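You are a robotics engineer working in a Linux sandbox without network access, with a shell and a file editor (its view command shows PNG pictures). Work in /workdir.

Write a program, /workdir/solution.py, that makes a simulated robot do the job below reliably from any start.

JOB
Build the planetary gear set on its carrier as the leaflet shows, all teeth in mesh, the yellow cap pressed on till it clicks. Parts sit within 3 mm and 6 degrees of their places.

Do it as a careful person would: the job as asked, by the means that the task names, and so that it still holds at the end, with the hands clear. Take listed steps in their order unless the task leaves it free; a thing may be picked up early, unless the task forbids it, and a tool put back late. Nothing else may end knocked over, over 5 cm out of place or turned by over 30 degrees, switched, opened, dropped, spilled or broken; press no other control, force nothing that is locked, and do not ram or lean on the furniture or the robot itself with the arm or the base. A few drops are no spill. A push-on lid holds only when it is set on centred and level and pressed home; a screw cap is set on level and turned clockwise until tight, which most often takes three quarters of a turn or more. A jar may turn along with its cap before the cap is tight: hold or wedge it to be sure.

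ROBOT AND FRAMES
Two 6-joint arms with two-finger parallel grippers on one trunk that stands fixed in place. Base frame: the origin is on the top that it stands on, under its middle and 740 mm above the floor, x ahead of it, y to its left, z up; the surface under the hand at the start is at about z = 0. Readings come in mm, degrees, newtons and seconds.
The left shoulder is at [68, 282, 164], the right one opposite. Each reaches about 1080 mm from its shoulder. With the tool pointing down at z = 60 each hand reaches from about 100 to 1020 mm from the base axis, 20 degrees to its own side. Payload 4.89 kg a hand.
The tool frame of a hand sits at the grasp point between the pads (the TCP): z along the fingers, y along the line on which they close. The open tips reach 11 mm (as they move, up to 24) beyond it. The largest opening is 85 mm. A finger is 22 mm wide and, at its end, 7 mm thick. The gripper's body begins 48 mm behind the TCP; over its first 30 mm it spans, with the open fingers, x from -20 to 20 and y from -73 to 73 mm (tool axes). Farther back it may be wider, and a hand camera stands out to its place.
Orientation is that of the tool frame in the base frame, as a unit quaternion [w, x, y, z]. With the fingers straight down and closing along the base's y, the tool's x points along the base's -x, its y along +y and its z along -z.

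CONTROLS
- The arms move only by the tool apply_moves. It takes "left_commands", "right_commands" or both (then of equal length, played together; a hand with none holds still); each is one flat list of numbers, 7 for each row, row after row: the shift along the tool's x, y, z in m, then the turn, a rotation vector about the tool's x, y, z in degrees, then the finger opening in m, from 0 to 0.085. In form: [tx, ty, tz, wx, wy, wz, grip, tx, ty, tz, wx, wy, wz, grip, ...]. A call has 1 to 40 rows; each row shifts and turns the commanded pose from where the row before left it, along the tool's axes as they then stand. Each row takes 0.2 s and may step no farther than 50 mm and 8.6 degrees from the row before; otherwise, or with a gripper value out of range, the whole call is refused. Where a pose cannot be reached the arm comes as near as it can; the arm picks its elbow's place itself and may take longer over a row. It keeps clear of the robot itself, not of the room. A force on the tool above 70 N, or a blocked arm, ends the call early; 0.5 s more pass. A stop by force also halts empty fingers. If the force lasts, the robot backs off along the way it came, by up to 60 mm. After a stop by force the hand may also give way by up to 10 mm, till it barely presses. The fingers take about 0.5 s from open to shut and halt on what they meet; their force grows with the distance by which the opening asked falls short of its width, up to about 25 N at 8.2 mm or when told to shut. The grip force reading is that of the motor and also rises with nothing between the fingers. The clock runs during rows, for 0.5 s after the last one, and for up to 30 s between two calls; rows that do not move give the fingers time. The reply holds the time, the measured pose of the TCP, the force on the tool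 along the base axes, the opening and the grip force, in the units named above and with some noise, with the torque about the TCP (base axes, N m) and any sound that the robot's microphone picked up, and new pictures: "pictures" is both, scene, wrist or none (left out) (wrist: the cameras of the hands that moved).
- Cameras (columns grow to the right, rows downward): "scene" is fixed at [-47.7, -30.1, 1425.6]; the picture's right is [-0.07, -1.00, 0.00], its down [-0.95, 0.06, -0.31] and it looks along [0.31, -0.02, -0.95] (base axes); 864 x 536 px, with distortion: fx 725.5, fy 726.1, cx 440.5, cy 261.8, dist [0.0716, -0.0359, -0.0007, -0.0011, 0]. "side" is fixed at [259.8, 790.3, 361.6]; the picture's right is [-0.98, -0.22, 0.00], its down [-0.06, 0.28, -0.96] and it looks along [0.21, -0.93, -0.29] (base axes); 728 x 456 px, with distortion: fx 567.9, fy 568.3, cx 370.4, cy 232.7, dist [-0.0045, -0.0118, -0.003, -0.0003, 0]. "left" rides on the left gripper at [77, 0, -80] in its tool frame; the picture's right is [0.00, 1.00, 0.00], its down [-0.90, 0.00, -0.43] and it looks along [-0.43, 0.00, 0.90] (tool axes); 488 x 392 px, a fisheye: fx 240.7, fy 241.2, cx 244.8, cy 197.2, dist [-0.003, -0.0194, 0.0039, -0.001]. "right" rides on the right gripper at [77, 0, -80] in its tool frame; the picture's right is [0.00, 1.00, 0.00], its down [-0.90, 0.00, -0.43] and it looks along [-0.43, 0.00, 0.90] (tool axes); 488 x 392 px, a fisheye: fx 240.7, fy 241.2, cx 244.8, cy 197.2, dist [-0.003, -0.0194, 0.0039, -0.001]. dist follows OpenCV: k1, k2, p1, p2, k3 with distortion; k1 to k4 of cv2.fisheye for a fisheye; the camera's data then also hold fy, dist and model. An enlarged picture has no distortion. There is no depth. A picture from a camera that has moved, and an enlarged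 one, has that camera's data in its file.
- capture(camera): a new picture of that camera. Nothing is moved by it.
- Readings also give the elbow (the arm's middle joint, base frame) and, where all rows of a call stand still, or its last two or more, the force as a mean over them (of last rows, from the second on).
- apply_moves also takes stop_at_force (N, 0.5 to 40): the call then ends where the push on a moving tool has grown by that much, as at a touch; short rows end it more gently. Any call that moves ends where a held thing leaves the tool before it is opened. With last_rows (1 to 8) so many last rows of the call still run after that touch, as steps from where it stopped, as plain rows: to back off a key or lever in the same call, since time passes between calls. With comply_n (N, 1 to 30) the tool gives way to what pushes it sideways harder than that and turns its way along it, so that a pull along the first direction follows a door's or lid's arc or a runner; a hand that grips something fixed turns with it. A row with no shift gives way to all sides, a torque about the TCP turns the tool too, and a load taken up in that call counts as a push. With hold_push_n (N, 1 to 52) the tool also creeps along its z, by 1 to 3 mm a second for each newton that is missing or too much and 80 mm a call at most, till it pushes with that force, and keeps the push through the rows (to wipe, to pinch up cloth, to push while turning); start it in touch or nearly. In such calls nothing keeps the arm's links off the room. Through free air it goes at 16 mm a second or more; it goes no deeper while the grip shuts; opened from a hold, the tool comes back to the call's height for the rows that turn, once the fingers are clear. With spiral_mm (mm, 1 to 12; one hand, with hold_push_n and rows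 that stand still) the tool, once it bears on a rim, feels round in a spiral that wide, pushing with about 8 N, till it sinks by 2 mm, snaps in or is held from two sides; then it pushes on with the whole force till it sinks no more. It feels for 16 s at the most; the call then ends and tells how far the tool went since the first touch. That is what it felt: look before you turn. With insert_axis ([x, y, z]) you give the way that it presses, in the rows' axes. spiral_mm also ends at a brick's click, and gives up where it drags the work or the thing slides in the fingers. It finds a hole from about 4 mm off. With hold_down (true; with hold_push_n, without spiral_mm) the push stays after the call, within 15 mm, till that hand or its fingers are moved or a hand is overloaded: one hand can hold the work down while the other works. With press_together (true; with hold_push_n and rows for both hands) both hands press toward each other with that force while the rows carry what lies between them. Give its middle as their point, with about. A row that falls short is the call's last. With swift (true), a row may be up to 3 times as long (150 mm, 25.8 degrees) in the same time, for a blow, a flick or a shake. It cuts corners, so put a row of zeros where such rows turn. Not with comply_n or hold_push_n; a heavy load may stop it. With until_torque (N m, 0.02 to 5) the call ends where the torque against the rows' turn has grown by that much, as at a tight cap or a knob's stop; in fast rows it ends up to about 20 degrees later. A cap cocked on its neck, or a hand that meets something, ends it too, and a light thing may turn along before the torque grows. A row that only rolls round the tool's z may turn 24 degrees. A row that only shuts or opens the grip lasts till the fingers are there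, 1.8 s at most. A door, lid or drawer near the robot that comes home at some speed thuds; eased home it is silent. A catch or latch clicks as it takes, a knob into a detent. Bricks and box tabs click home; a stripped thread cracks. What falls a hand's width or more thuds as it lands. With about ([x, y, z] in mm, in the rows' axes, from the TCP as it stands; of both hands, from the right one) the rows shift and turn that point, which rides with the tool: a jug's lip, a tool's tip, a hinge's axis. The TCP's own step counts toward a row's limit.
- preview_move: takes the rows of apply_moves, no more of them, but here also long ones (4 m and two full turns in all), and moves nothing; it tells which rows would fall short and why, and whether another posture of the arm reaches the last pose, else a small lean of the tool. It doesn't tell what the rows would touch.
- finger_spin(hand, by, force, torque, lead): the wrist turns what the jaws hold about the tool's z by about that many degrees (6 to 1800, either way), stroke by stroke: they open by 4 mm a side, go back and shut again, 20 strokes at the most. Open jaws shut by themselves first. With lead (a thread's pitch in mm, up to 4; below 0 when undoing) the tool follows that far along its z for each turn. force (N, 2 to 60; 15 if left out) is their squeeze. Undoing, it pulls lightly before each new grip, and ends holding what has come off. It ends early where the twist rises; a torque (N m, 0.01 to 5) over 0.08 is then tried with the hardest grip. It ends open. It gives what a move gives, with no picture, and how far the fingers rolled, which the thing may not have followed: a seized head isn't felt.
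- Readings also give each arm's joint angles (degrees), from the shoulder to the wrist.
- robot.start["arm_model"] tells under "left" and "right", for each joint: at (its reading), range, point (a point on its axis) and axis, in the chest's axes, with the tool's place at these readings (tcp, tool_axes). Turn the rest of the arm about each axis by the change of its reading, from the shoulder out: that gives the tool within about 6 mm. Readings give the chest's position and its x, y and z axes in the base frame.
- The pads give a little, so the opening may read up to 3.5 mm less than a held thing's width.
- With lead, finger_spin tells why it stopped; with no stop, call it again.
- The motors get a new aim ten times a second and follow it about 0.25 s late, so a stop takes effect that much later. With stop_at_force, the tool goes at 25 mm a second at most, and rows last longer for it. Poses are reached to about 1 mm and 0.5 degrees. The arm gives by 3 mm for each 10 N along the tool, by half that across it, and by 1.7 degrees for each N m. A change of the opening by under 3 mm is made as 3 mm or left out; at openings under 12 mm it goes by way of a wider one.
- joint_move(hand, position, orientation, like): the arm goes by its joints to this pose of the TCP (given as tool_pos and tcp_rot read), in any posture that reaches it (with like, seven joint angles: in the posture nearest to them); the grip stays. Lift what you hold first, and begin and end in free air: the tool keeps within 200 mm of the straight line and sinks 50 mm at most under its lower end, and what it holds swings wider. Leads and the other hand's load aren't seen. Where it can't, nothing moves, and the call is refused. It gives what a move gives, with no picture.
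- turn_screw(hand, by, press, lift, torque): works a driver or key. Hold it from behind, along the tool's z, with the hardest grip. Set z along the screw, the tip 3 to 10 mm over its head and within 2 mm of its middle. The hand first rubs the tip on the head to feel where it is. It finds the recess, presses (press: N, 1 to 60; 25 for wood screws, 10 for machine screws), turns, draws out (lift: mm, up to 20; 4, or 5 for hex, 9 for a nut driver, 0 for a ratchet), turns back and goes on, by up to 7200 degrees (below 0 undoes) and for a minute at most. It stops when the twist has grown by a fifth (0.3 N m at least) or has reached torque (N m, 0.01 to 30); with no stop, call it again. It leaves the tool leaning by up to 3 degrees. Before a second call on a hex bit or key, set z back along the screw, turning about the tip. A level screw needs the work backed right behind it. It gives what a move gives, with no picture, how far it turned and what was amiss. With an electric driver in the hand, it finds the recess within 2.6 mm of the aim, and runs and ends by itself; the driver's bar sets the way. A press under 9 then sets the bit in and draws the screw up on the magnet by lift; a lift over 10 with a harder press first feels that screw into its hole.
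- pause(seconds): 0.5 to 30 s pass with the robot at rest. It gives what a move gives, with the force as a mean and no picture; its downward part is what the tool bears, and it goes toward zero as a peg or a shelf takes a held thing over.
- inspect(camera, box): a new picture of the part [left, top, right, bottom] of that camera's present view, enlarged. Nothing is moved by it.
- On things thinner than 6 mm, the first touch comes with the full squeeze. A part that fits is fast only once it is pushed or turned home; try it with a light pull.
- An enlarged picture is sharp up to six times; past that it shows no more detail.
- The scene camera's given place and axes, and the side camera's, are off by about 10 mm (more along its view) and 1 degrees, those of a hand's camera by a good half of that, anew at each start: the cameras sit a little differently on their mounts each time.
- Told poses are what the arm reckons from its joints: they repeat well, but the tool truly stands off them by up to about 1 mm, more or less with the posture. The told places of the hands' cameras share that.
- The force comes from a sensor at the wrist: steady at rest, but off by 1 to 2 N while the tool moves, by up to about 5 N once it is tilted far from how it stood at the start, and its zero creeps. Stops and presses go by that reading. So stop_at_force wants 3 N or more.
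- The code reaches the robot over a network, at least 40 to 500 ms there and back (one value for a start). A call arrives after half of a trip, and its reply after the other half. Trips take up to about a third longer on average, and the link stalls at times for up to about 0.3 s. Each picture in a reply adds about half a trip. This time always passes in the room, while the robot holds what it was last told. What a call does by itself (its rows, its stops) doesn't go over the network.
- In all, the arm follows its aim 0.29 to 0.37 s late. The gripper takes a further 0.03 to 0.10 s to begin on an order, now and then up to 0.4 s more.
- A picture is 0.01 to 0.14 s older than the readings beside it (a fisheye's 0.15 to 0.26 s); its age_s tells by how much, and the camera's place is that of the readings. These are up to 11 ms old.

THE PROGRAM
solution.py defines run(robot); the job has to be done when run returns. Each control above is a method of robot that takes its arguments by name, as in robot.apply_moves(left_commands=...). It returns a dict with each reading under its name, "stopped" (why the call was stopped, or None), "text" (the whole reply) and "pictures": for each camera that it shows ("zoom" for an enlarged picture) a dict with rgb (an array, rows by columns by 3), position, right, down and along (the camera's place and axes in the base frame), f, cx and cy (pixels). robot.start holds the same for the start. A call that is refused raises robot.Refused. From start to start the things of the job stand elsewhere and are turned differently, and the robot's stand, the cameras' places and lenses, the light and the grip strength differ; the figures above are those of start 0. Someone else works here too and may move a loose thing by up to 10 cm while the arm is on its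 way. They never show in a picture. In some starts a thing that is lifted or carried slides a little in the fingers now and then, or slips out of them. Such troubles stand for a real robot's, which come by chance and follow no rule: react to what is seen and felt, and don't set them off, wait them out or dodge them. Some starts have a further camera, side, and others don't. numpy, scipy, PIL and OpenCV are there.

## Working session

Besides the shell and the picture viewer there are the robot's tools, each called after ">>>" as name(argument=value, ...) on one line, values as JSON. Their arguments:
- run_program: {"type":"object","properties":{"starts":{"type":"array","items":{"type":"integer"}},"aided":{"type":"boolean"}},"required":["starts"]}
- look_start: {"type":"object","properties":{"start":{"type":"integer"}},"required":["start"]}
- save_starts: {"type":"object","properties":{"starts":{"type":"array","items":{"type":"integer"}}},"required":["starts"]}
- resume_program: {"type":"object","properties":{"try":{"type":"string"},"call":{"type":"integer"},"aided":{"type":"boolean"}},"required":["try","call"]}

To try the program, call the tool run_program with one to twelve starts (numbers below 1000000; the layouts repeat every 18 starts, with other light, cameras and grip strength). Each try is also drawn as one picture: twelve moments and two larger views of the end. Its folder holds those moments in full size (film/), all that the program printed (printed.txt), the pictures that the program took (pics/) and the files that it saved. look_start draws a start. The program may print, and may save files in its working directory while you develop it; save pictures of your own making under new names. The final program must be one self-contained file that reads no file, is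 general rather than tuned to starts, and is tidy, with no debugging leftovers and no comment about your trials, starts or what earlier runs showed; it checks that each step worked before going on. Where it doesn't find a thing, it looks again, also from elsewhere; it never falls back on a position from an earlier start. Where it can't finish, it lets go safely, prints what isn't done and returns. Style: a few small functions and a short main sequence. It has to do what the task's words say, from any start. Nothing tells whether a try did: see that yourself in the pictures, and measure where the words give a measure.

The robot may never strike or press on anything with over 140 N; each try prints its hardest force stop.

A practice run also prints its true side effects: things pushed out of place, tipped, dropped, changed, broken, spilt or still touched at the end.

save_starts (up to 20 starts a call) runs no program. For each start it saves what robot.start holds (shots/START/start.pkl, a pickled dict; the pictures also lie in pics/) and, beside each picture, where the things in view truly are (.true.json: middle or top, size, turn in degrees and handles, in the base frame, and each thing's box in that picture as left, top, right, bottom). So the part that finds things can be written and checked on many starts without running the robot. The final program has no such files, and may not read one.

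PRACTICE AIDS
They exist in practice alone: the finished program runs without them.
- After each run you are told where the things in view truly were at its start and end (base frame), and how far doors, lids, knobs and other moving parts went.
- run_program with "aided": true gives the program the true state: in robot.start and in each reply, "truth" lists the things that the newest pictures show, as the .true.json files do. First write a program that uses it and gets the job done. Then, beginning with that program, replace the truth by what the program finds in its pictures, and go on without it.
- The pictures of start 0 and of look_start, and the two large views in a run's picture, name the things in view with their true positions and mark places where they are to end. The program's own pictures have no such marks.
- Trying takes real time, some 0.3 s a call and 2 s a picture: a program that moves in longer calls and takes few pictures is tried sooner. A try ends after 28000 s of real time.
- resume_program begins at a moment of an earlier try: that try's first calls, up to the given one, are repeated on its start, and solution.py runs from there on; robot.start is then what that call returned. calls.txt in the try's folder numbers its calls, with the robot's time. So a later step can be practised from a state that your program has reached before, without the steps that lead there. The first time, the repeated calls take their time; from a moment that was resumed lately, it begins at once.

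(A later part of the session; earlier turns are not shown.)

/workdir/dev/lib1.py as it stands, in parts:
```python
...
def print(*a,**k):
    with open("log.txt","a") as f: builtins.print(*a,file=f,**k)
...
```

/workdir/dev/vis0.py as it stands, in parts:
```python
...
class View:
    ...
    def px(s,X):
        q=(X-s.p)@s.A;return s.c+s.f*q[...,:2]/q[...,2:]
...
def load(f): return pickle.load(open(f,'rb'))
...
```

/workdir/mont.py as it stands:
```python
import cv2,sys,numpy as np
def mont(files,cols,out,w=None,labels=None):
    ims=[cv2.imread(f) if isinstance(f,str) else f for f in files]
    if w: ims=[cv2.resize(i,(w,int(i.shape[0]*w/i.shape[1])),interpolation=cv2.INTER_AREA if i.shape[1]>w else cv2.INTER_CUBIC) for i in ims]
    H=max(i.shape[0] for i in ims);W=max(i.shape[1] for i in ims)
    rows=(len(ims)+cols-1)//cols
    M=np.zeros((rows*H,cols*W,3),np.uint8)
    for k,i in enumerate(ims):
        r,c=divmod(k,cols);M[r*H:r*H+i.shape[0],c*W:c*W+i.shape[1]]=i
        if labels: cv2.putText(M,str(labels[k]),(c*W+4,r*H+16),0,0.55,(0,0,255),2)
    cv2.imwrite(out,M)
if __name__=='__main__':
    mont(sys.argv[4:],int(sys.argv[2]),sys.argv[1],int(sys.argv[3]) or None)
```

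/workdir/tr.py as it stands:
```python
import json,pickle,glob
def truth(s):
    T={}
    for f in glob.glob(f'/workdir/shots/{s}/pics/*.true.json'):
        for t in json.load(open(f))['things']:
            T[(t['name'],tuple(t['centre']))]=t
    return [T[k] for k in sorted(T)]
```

View /workdir/start0/pics/000_scene.png

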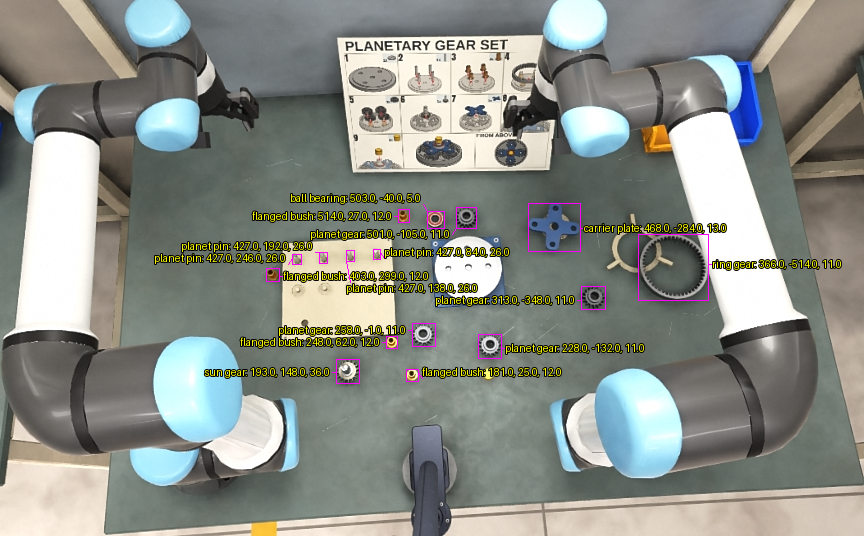

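```bash
cd /workdir; ls runs/006_start0 | head -80 | tr '\n' ' '; python3 mont.py v/a.png 6 300 runs/006_start0/{pin,bush,sun,planet,bearing,cap,plate,ring}{0,1,2}.jpg; cat dev/m1.py | head -70; python3 - <<'E'
from tr import truth
import json
for t in truth(0): print(t)
E
```

```text
bearing0.jpg bearing0.pkl bearing1.jpg bearing1.pkl bearing2.jpg bearing2.pkl bush0.jpg bush0.pkl bush1.jpg bush1.pkl bush2.jpg bush2.pkl cal_left0.jpg cal_left0.pkl cal_left1.jpg cal_left1.pkl cal_left10.jpg cal_left10.pkl cal_left2.jpg cal_left2.pkl cal_left3.jpg cal_left3.pkl cal_left4.jpg cal_left4.pkl cal_left5.jpg cal_left5.pkl cal_left6.jpg cal_left6.pkl cal_left7.jpg cal_left7.pkl cal_left8.jpg cal_left8.pkl cal_left9.jpg cal_left9.pkl cal_right0.jpg cal_right0.pkl cal_right1.jpg cal_right1.pkl cal_right10.jpg cal_right10.pkl cal_right2.jpg cal_right2.pkl cal_right3.jpg cal_right3.pkl cal_right4.jpg cal_right4.pkl cal_right5.jpg cal_right5.pkl cal_right6.jpg cal_right6.pkl cal_right7.jpg cal_right7.pkl cal_right8.jpg cal_right8.pkl cal_right9.jpg cal_right9.pkl calls.txt cap0.jpg cap0.pkl cap1.jpg cap1.pkl cap2.jpg cap2.pkl film film.png grip15.jpg grip15.pkl grip15_pose.pkl grip40.jpg grip40.pkl grip40_pose.pkl grip85.jpg grip85.pkl grip85_pose.pkl gripx.jpg gripx.pkl gripx_pose.pkl pics pin0.jpg pin0.pkl import sys;sys.path[:0]=['/workdir/dev','/workdir']
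from vis0 import *
from mont import mont
R='/workdir/runs/006_start0/'
def model(P):
    x,y,z,yaw,rb,ro,st,pc,rh,rc=P
    L=[circ(rb,z,(x,y),96),circ(ro,z-st,(x,y),96),circ(rc,z,(x,y),32)]+[circ(rh,z,(x+pc*np.cos(yaw+k*np.pi/2),y+pc*np.sin(yaw+k*np.pi/2)),32) for k in range(4)]
    return np.concatenate([l[0] for l in L]),np.concatenate([l[1] for l in L])
if __name__=='__main__':
  for side in('left','right'):
    V=[View(load(R+f'cal_{side}{k}.pkl')['pic']) for k in range(11)]
    P=np.array([389,-100,32,0,57,68,5,40,6.2,7.2]);d=np.zeros(6)
    # per-view shift for the first association
    sh=[]
    for v in V:
        X,T=model(P);X=X[192:];T=T[192:];best=None
        gx=cv2.Sobel(v.img.mean(2),cv2.CV_32F,1,0);gy=cv2.Sobel(v.img.mean(2),cv2.CV_32F,0,1);g=cv2.GaussianBlur(np.minimum(np.hypot(gx,gy),60),(0,0),1.5)
        u=np.round(v.px(X)).astype(int)
        S=np.array([[g[np.clip(u[:,1]+b,0,487),np.clip(u[:,0]+a,0,487)].sum() for a in range(-40,41)] for b in range(-40,41)])
        b,a=np.unravel_index(S.argmax(),S.shape);sh.append(np.array([a-40,b-40]))
    print(np.array(sh).T)
    U=[v.px(model(P)[0][192:])+s for v,s in zip(V,sh)]
    def f0(q):
        PP=P.copy();PP[:3]=q[6:];return np.concatenate([(v.set(q[:6]).px(model(PP)[0][192:])-u).ravel() for v,u in zip(V,U)])
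    q=least_squares(f0,np.r_[d,P[:3]],loss='soft_l1',x_scale=[1,1,1,.01,.01,.01,1,1,1]).x;d=q[:6];P[:3]=q[6:]
    for w in(8,5,4,3,2,2):
        X,T=model(P);E=[v.set(d).edges(X,T,w) for v in V]
        def f(q):
            X,_=model(q[6:]);return np.concatenate([((v.set(q[:6]).px(X)-e)*n).sum(1)[ok] for v,(e,n,ok,b) in zip(V,E)])
        r=least_squares(f,np.r_[d,P],loss='cauchy',f_scale=w/5,x_scale='jac');d=r.x[:6];P=r.x[6:]
    print(side,d[:3],np.degrees(d[3:]),P,np.median(abs(r.fun)))
    pickle.dump(d,open(f'/workdir/dev/d0_{side}.pkl','wb'))
    for v,(e,n,ok,b) in zip(V,E):
        X,_=model(P);g=lambda t:((v.set(d).px(X+t)-e)*n).sum(1)[ok]
        r=least_squares(g,np.zeros(3),loss='cauchy',f_scale=.4);print('  ',r.x,'%.2f'%np.median(abs(r.fun)))
    if side=='left': mont([draw(V[k],model(P)[0]) for k in(0,8)],2,'/workdir/v/a.png')
{'name': 'ball bearing', 'centre': [503.0, -40.0, 5.0], 'size': [35.0, 35.0, 10.0], 'yaw': 11.0, 'tilt': 0, 'foot_top_z': [0.0, 10.0], 'box': [52, 99, 71, 122]}
{'name': 'carrier plate', 'centre': [468.0, -284.0, 13.0], 'size': [104.0, 104.0, 6.0], 'yaw': -100.0, 'tilt': 0, 'foot_top_z': [10.0, 16.0], 'box': [-15, 85, 18, 143]}
{'name': 'flanged bush', 'centre': [181.0, 25.0, 12.0], 'size': [22.0, 22.0, 24.0], 'yaw': 95.0, 'tilt': 0, 'foot_top_z': [0.0, 25.0], 'box': [89, -40, 102, -31]}
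{'name': 'flanged bush', 'centre': [248.0, 62.0, 12.0], 'size': [22.0, 22.0, 24.0], 'yaw': -112.0, 'tilt': 0, 'foot_top_z': [0.0, 25.0], 'box': [91, -33, 119, -11]}
{'name': 'flanged bush', 'centre': [403.0, 299.0, 12.0], 'size': [22.0, 22.0, 24.0], 'yaw': 151.0, 'tilt': 0, 'foot_top_z': [0.0, 25.0], 'box': [226, 24, 240, 38]}
{'name': 'flanged bush', 'centre': [514.0, 27.0, 12.0], 'size': [22.0, 22.0, 24.0], 'yaw': -74.0, 'tilt': 0, 'foot_top_z': [0.0, 25.0], 'box': [76, 103, 93, 118]}
{'name': 'planet gear', 'centre': [228.0, -132.0, 11.0], 'size': [44.0, 44.0, 22.0], 'yaw': -2.0, 'tilt': 0, 'foot_top_z': [0.0, 22.0], 'box': [22, -16, 59, 25]}
{'name': 'planet gear', 'centre': [258.0, -1.0, 11.0], 'size': [44.0, 44.0, 22.0], 'yaw': -165.0, 'tilt': 0, 'foot_top_z': [0.0, 22.0], 'box': [59, -25, 99, 12]}
{'name': 'planet gear', 'centre': [313.0, -348.0, 11.0], 'size': [44.0, 44.0, 22.0], 'yaw': -140.0, 'tilt': 0, 'foot_top_z': [0.0, 22.0]}
{'name': 'planet gear', 'centre': [501.0, -105.0, 11.0], 'size': [44.0, 44.0, 22.0], 'yaw': 164.0, 'tilt': 0, 'foot_top_z': [0.0, 22.0], 'box': [30, 100, 52, 129]}
{'name': 'planet pin', 'centre': [427.0, 84.0, 26.0], 'size': [10.0, 10.0, 46.0], 'yaw': -90.0, 'tilt': 0, 'foot_top_z': [3.0, 49.0], 'box': [92, 50, 112, 66]}
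{'name': 'planet pin', 'centre': [427.0, 138.0, 26.0], 'size': [10.0, 10.0, 46.0], 'yaw': -90.0, 'tilt': 0, 'foot_top_z': [3.0, 49.0], 'box': [120, 45, 139, 59]}
{'name': 'planet pin', 'centre': [427.0, 192.0, 26.0], 'size': [10.0, 10.0, 46.0], 'yaw': -90.0, 'tilt': 0, 'foot_top_z': [3.0, 49.0], 'box': [153, 40, 170, 53]}
{'name': 'planet pin', 'centre': [427.0, 246.0, 26.0], 'size': [10.0, 10.0, 46.0], 'yaw': -90.0, 'tilt': 0, 'foot_top_z': [3.0, 49.0], 'box': [190, 37, 203, 49]}
{'name': 'ring gear', 'centre': [366.0, -514.0, 11.0], 'size': [136.0, 136.0, 17.0], 'yaw': -146.0, 'tilt': 2, 'foot_top_z': [-1.0, 23.0]}
{'name': 'sun gear', 'centre': [193.0, 148.0, 36.0], 'size': [44.0, 44.0, 72.0], 'yaw': 118.0, 'tilt': 0, 'foot_top_z': [0.0, 72.0], 'box': [131, -59, 164, -42]}
```

View /workdir/v/a.png

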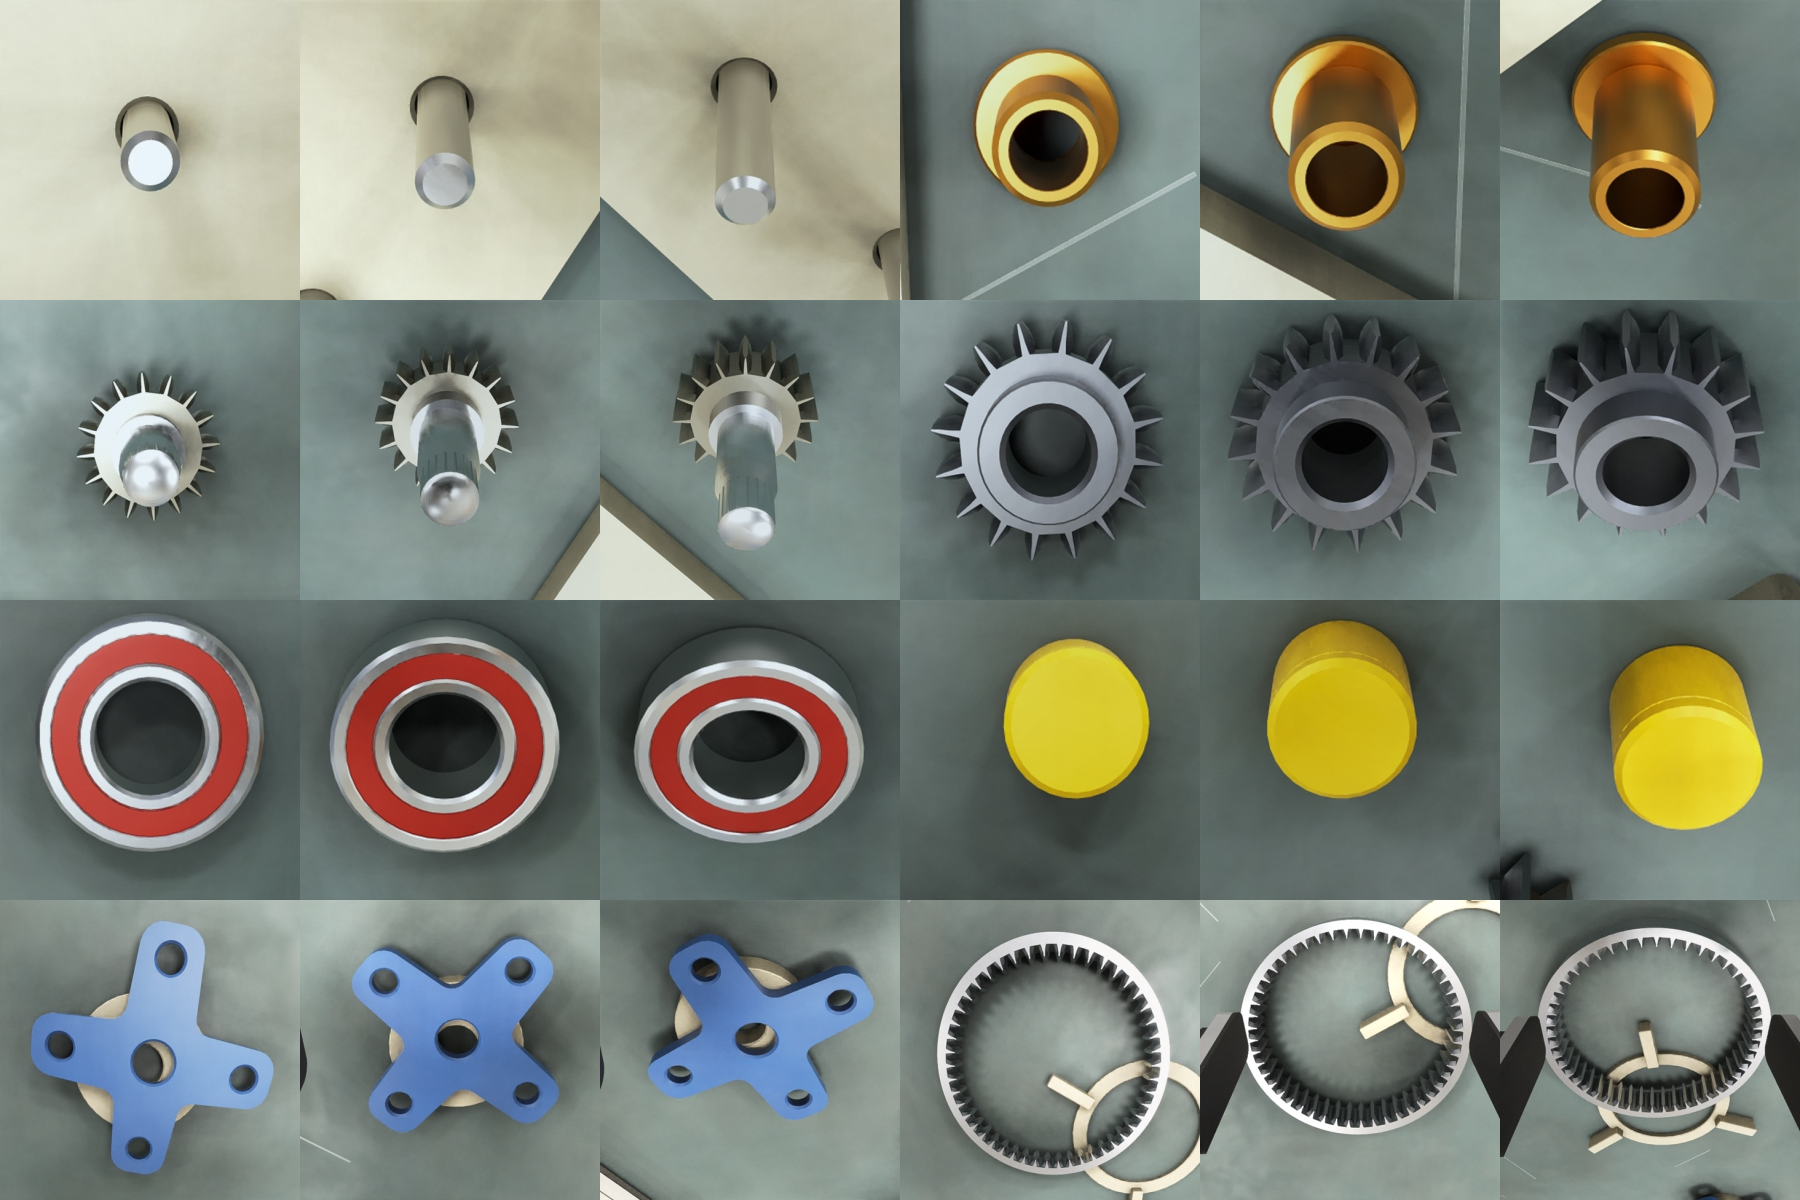

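```bash
cd /workdir; python3 - <<'E'
import pickle,cv2
from mont import mont
d=pickle.load(open('runs/009_start112/survey.pkl','rb'))
mont([z['rgb'][:,:,::-1] for z in d['Z']],2,'v/a.png')
mont([z['rgb'][:,:,::-1] for z in d['HZ']],4,'v/b.png')
for z in d['Z'][:1]+d['HZ'][:1]: print({k:v for k,v in z.items() if k!='rgb'})
E
```

```text
{'position': array([  68.2,  132.7, 1041. ]), 'right': array([-0.3923, -0.9198,  0.    ]), 'down': array([-0.8709,  0.3715, -0.3219]), 'along': array([ 0.296 , -0.1263, -0.9468]), 'f': 1218.1, 'cx': 722.9, 'cy': 422.1, 'age_s': 0.101}
{'position': array([369.8, 400.1, 403.7]), 'right': array([ 2.5e-03,  1.0e+00, -5.0e-04]), 'down': array([ 0.9019, -0.002 ,  0.4319]), 'along': array([ 0.4319, -0.0015, -0.9019]), 'f': 413.5, 'cx': 244.6, 'cy': 404.6, 'age_s': 0.198}
```

View /workdir/v/a.png

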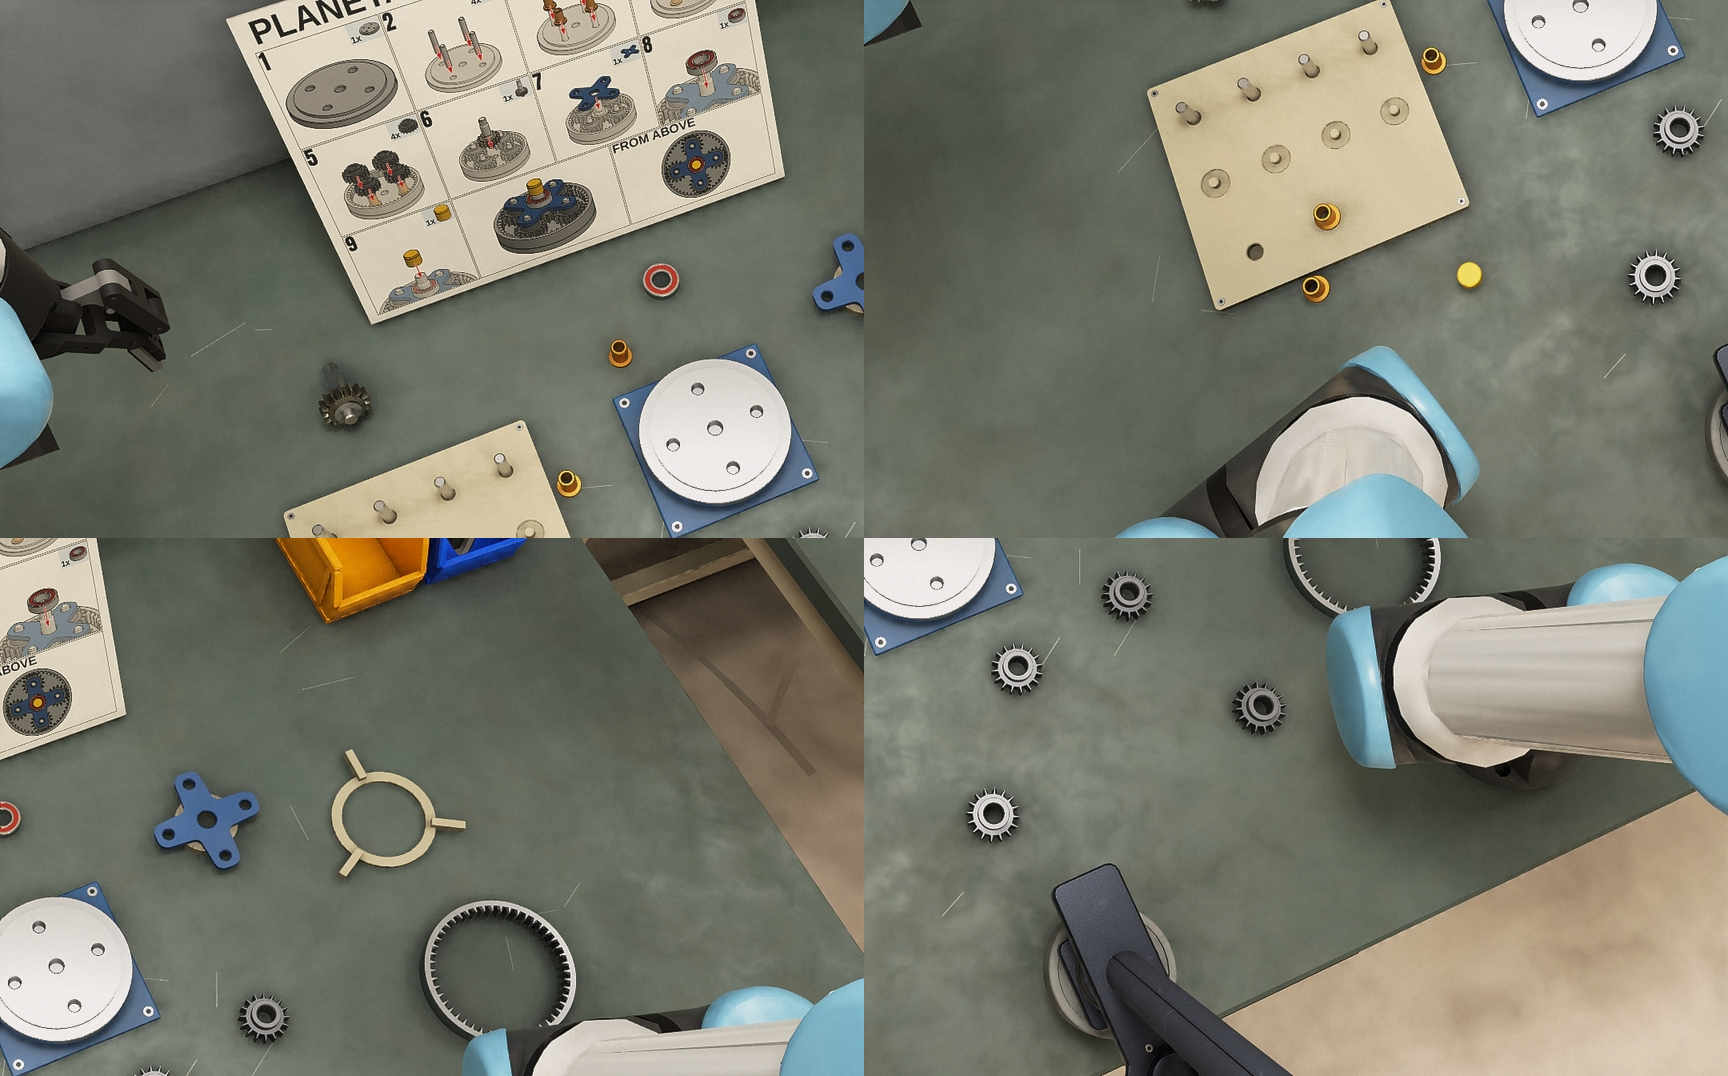

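View /workdir/v/b.png

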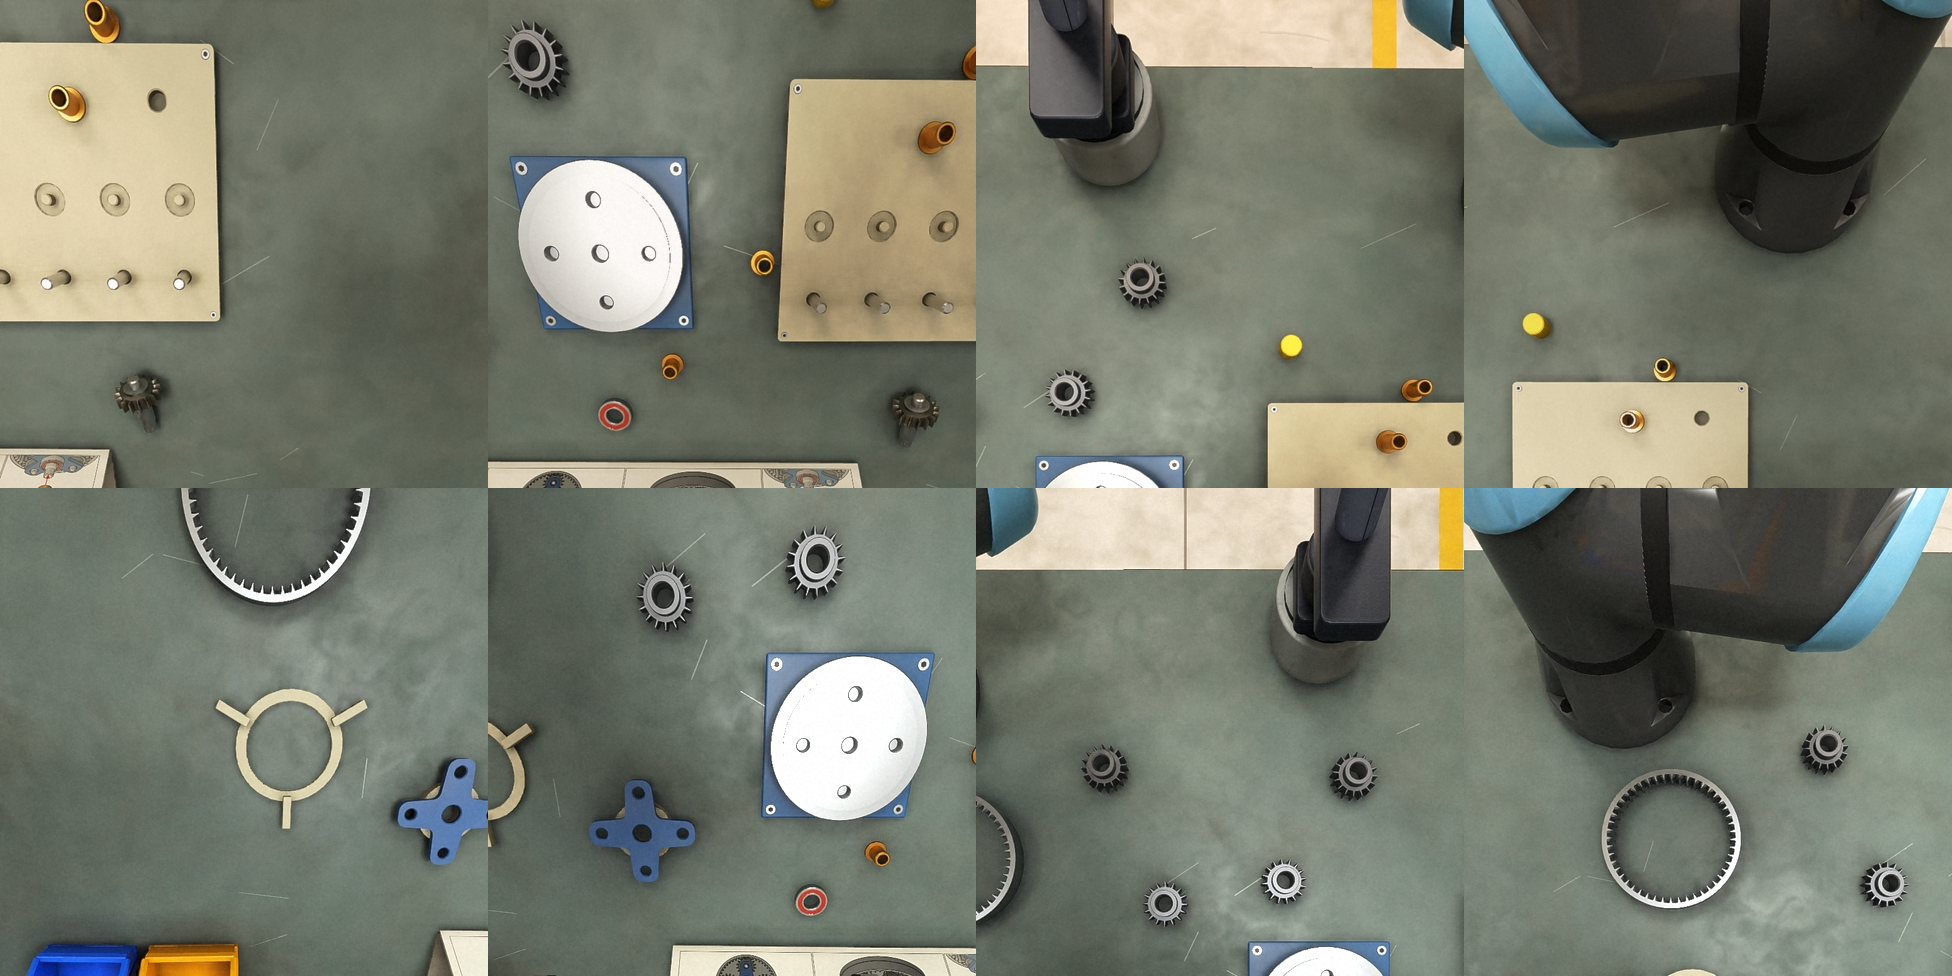

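```bash
cd /workdir; cat > dev/m5.py <<'E'
import sys;sys.path[:0]=['/workdir/dev','/workdir']
from vis0 import *
from mont import mont
import glob
out=[]
for f in sorted(glob.glob('runs/00[89]_start*/survey.pkl')):
    d=load(f);T=d['truth'];pins=sorted([t['centre'] for t in T if t['name']=='planet pin'],key=lambda c:c[1])
    c=np.array([pins[0][0]-43,pins[0][1]-184])
    gx,gy=np.meshgrid(np.arange(560,-240,-2.),np.arange(480,-480,-2.),indexing='ij')
    im=np.zeros(gx.shape+(3,),np.uint8)
    for z in d['Z']:
        v=View(z);u=v.px(np.stack([gx+c[0],gy+c[1],0*gx],-1)).astype(np.float32)
        w=cv2.remap(cv2.GaussianBlur(v.rgb,(0,0),1),u[...,0],u[...,1],cv2.INTER_LINEAR);m=w.sum(2)>im.sum(2,dtype=int);im[m]=w[m]
    im=im[:,:,::-1].copy();cv2.circle(im,(240,280),3,(0,0,255),-1);cv2.putText(im,f[14:17]+str(c),(5,20),0,.6,(0,0,255),2)
    out.append(im)
mont(out[:12],4,'v/a.png')
E
python3 dev/m5.py
```

```text
(no output)
```

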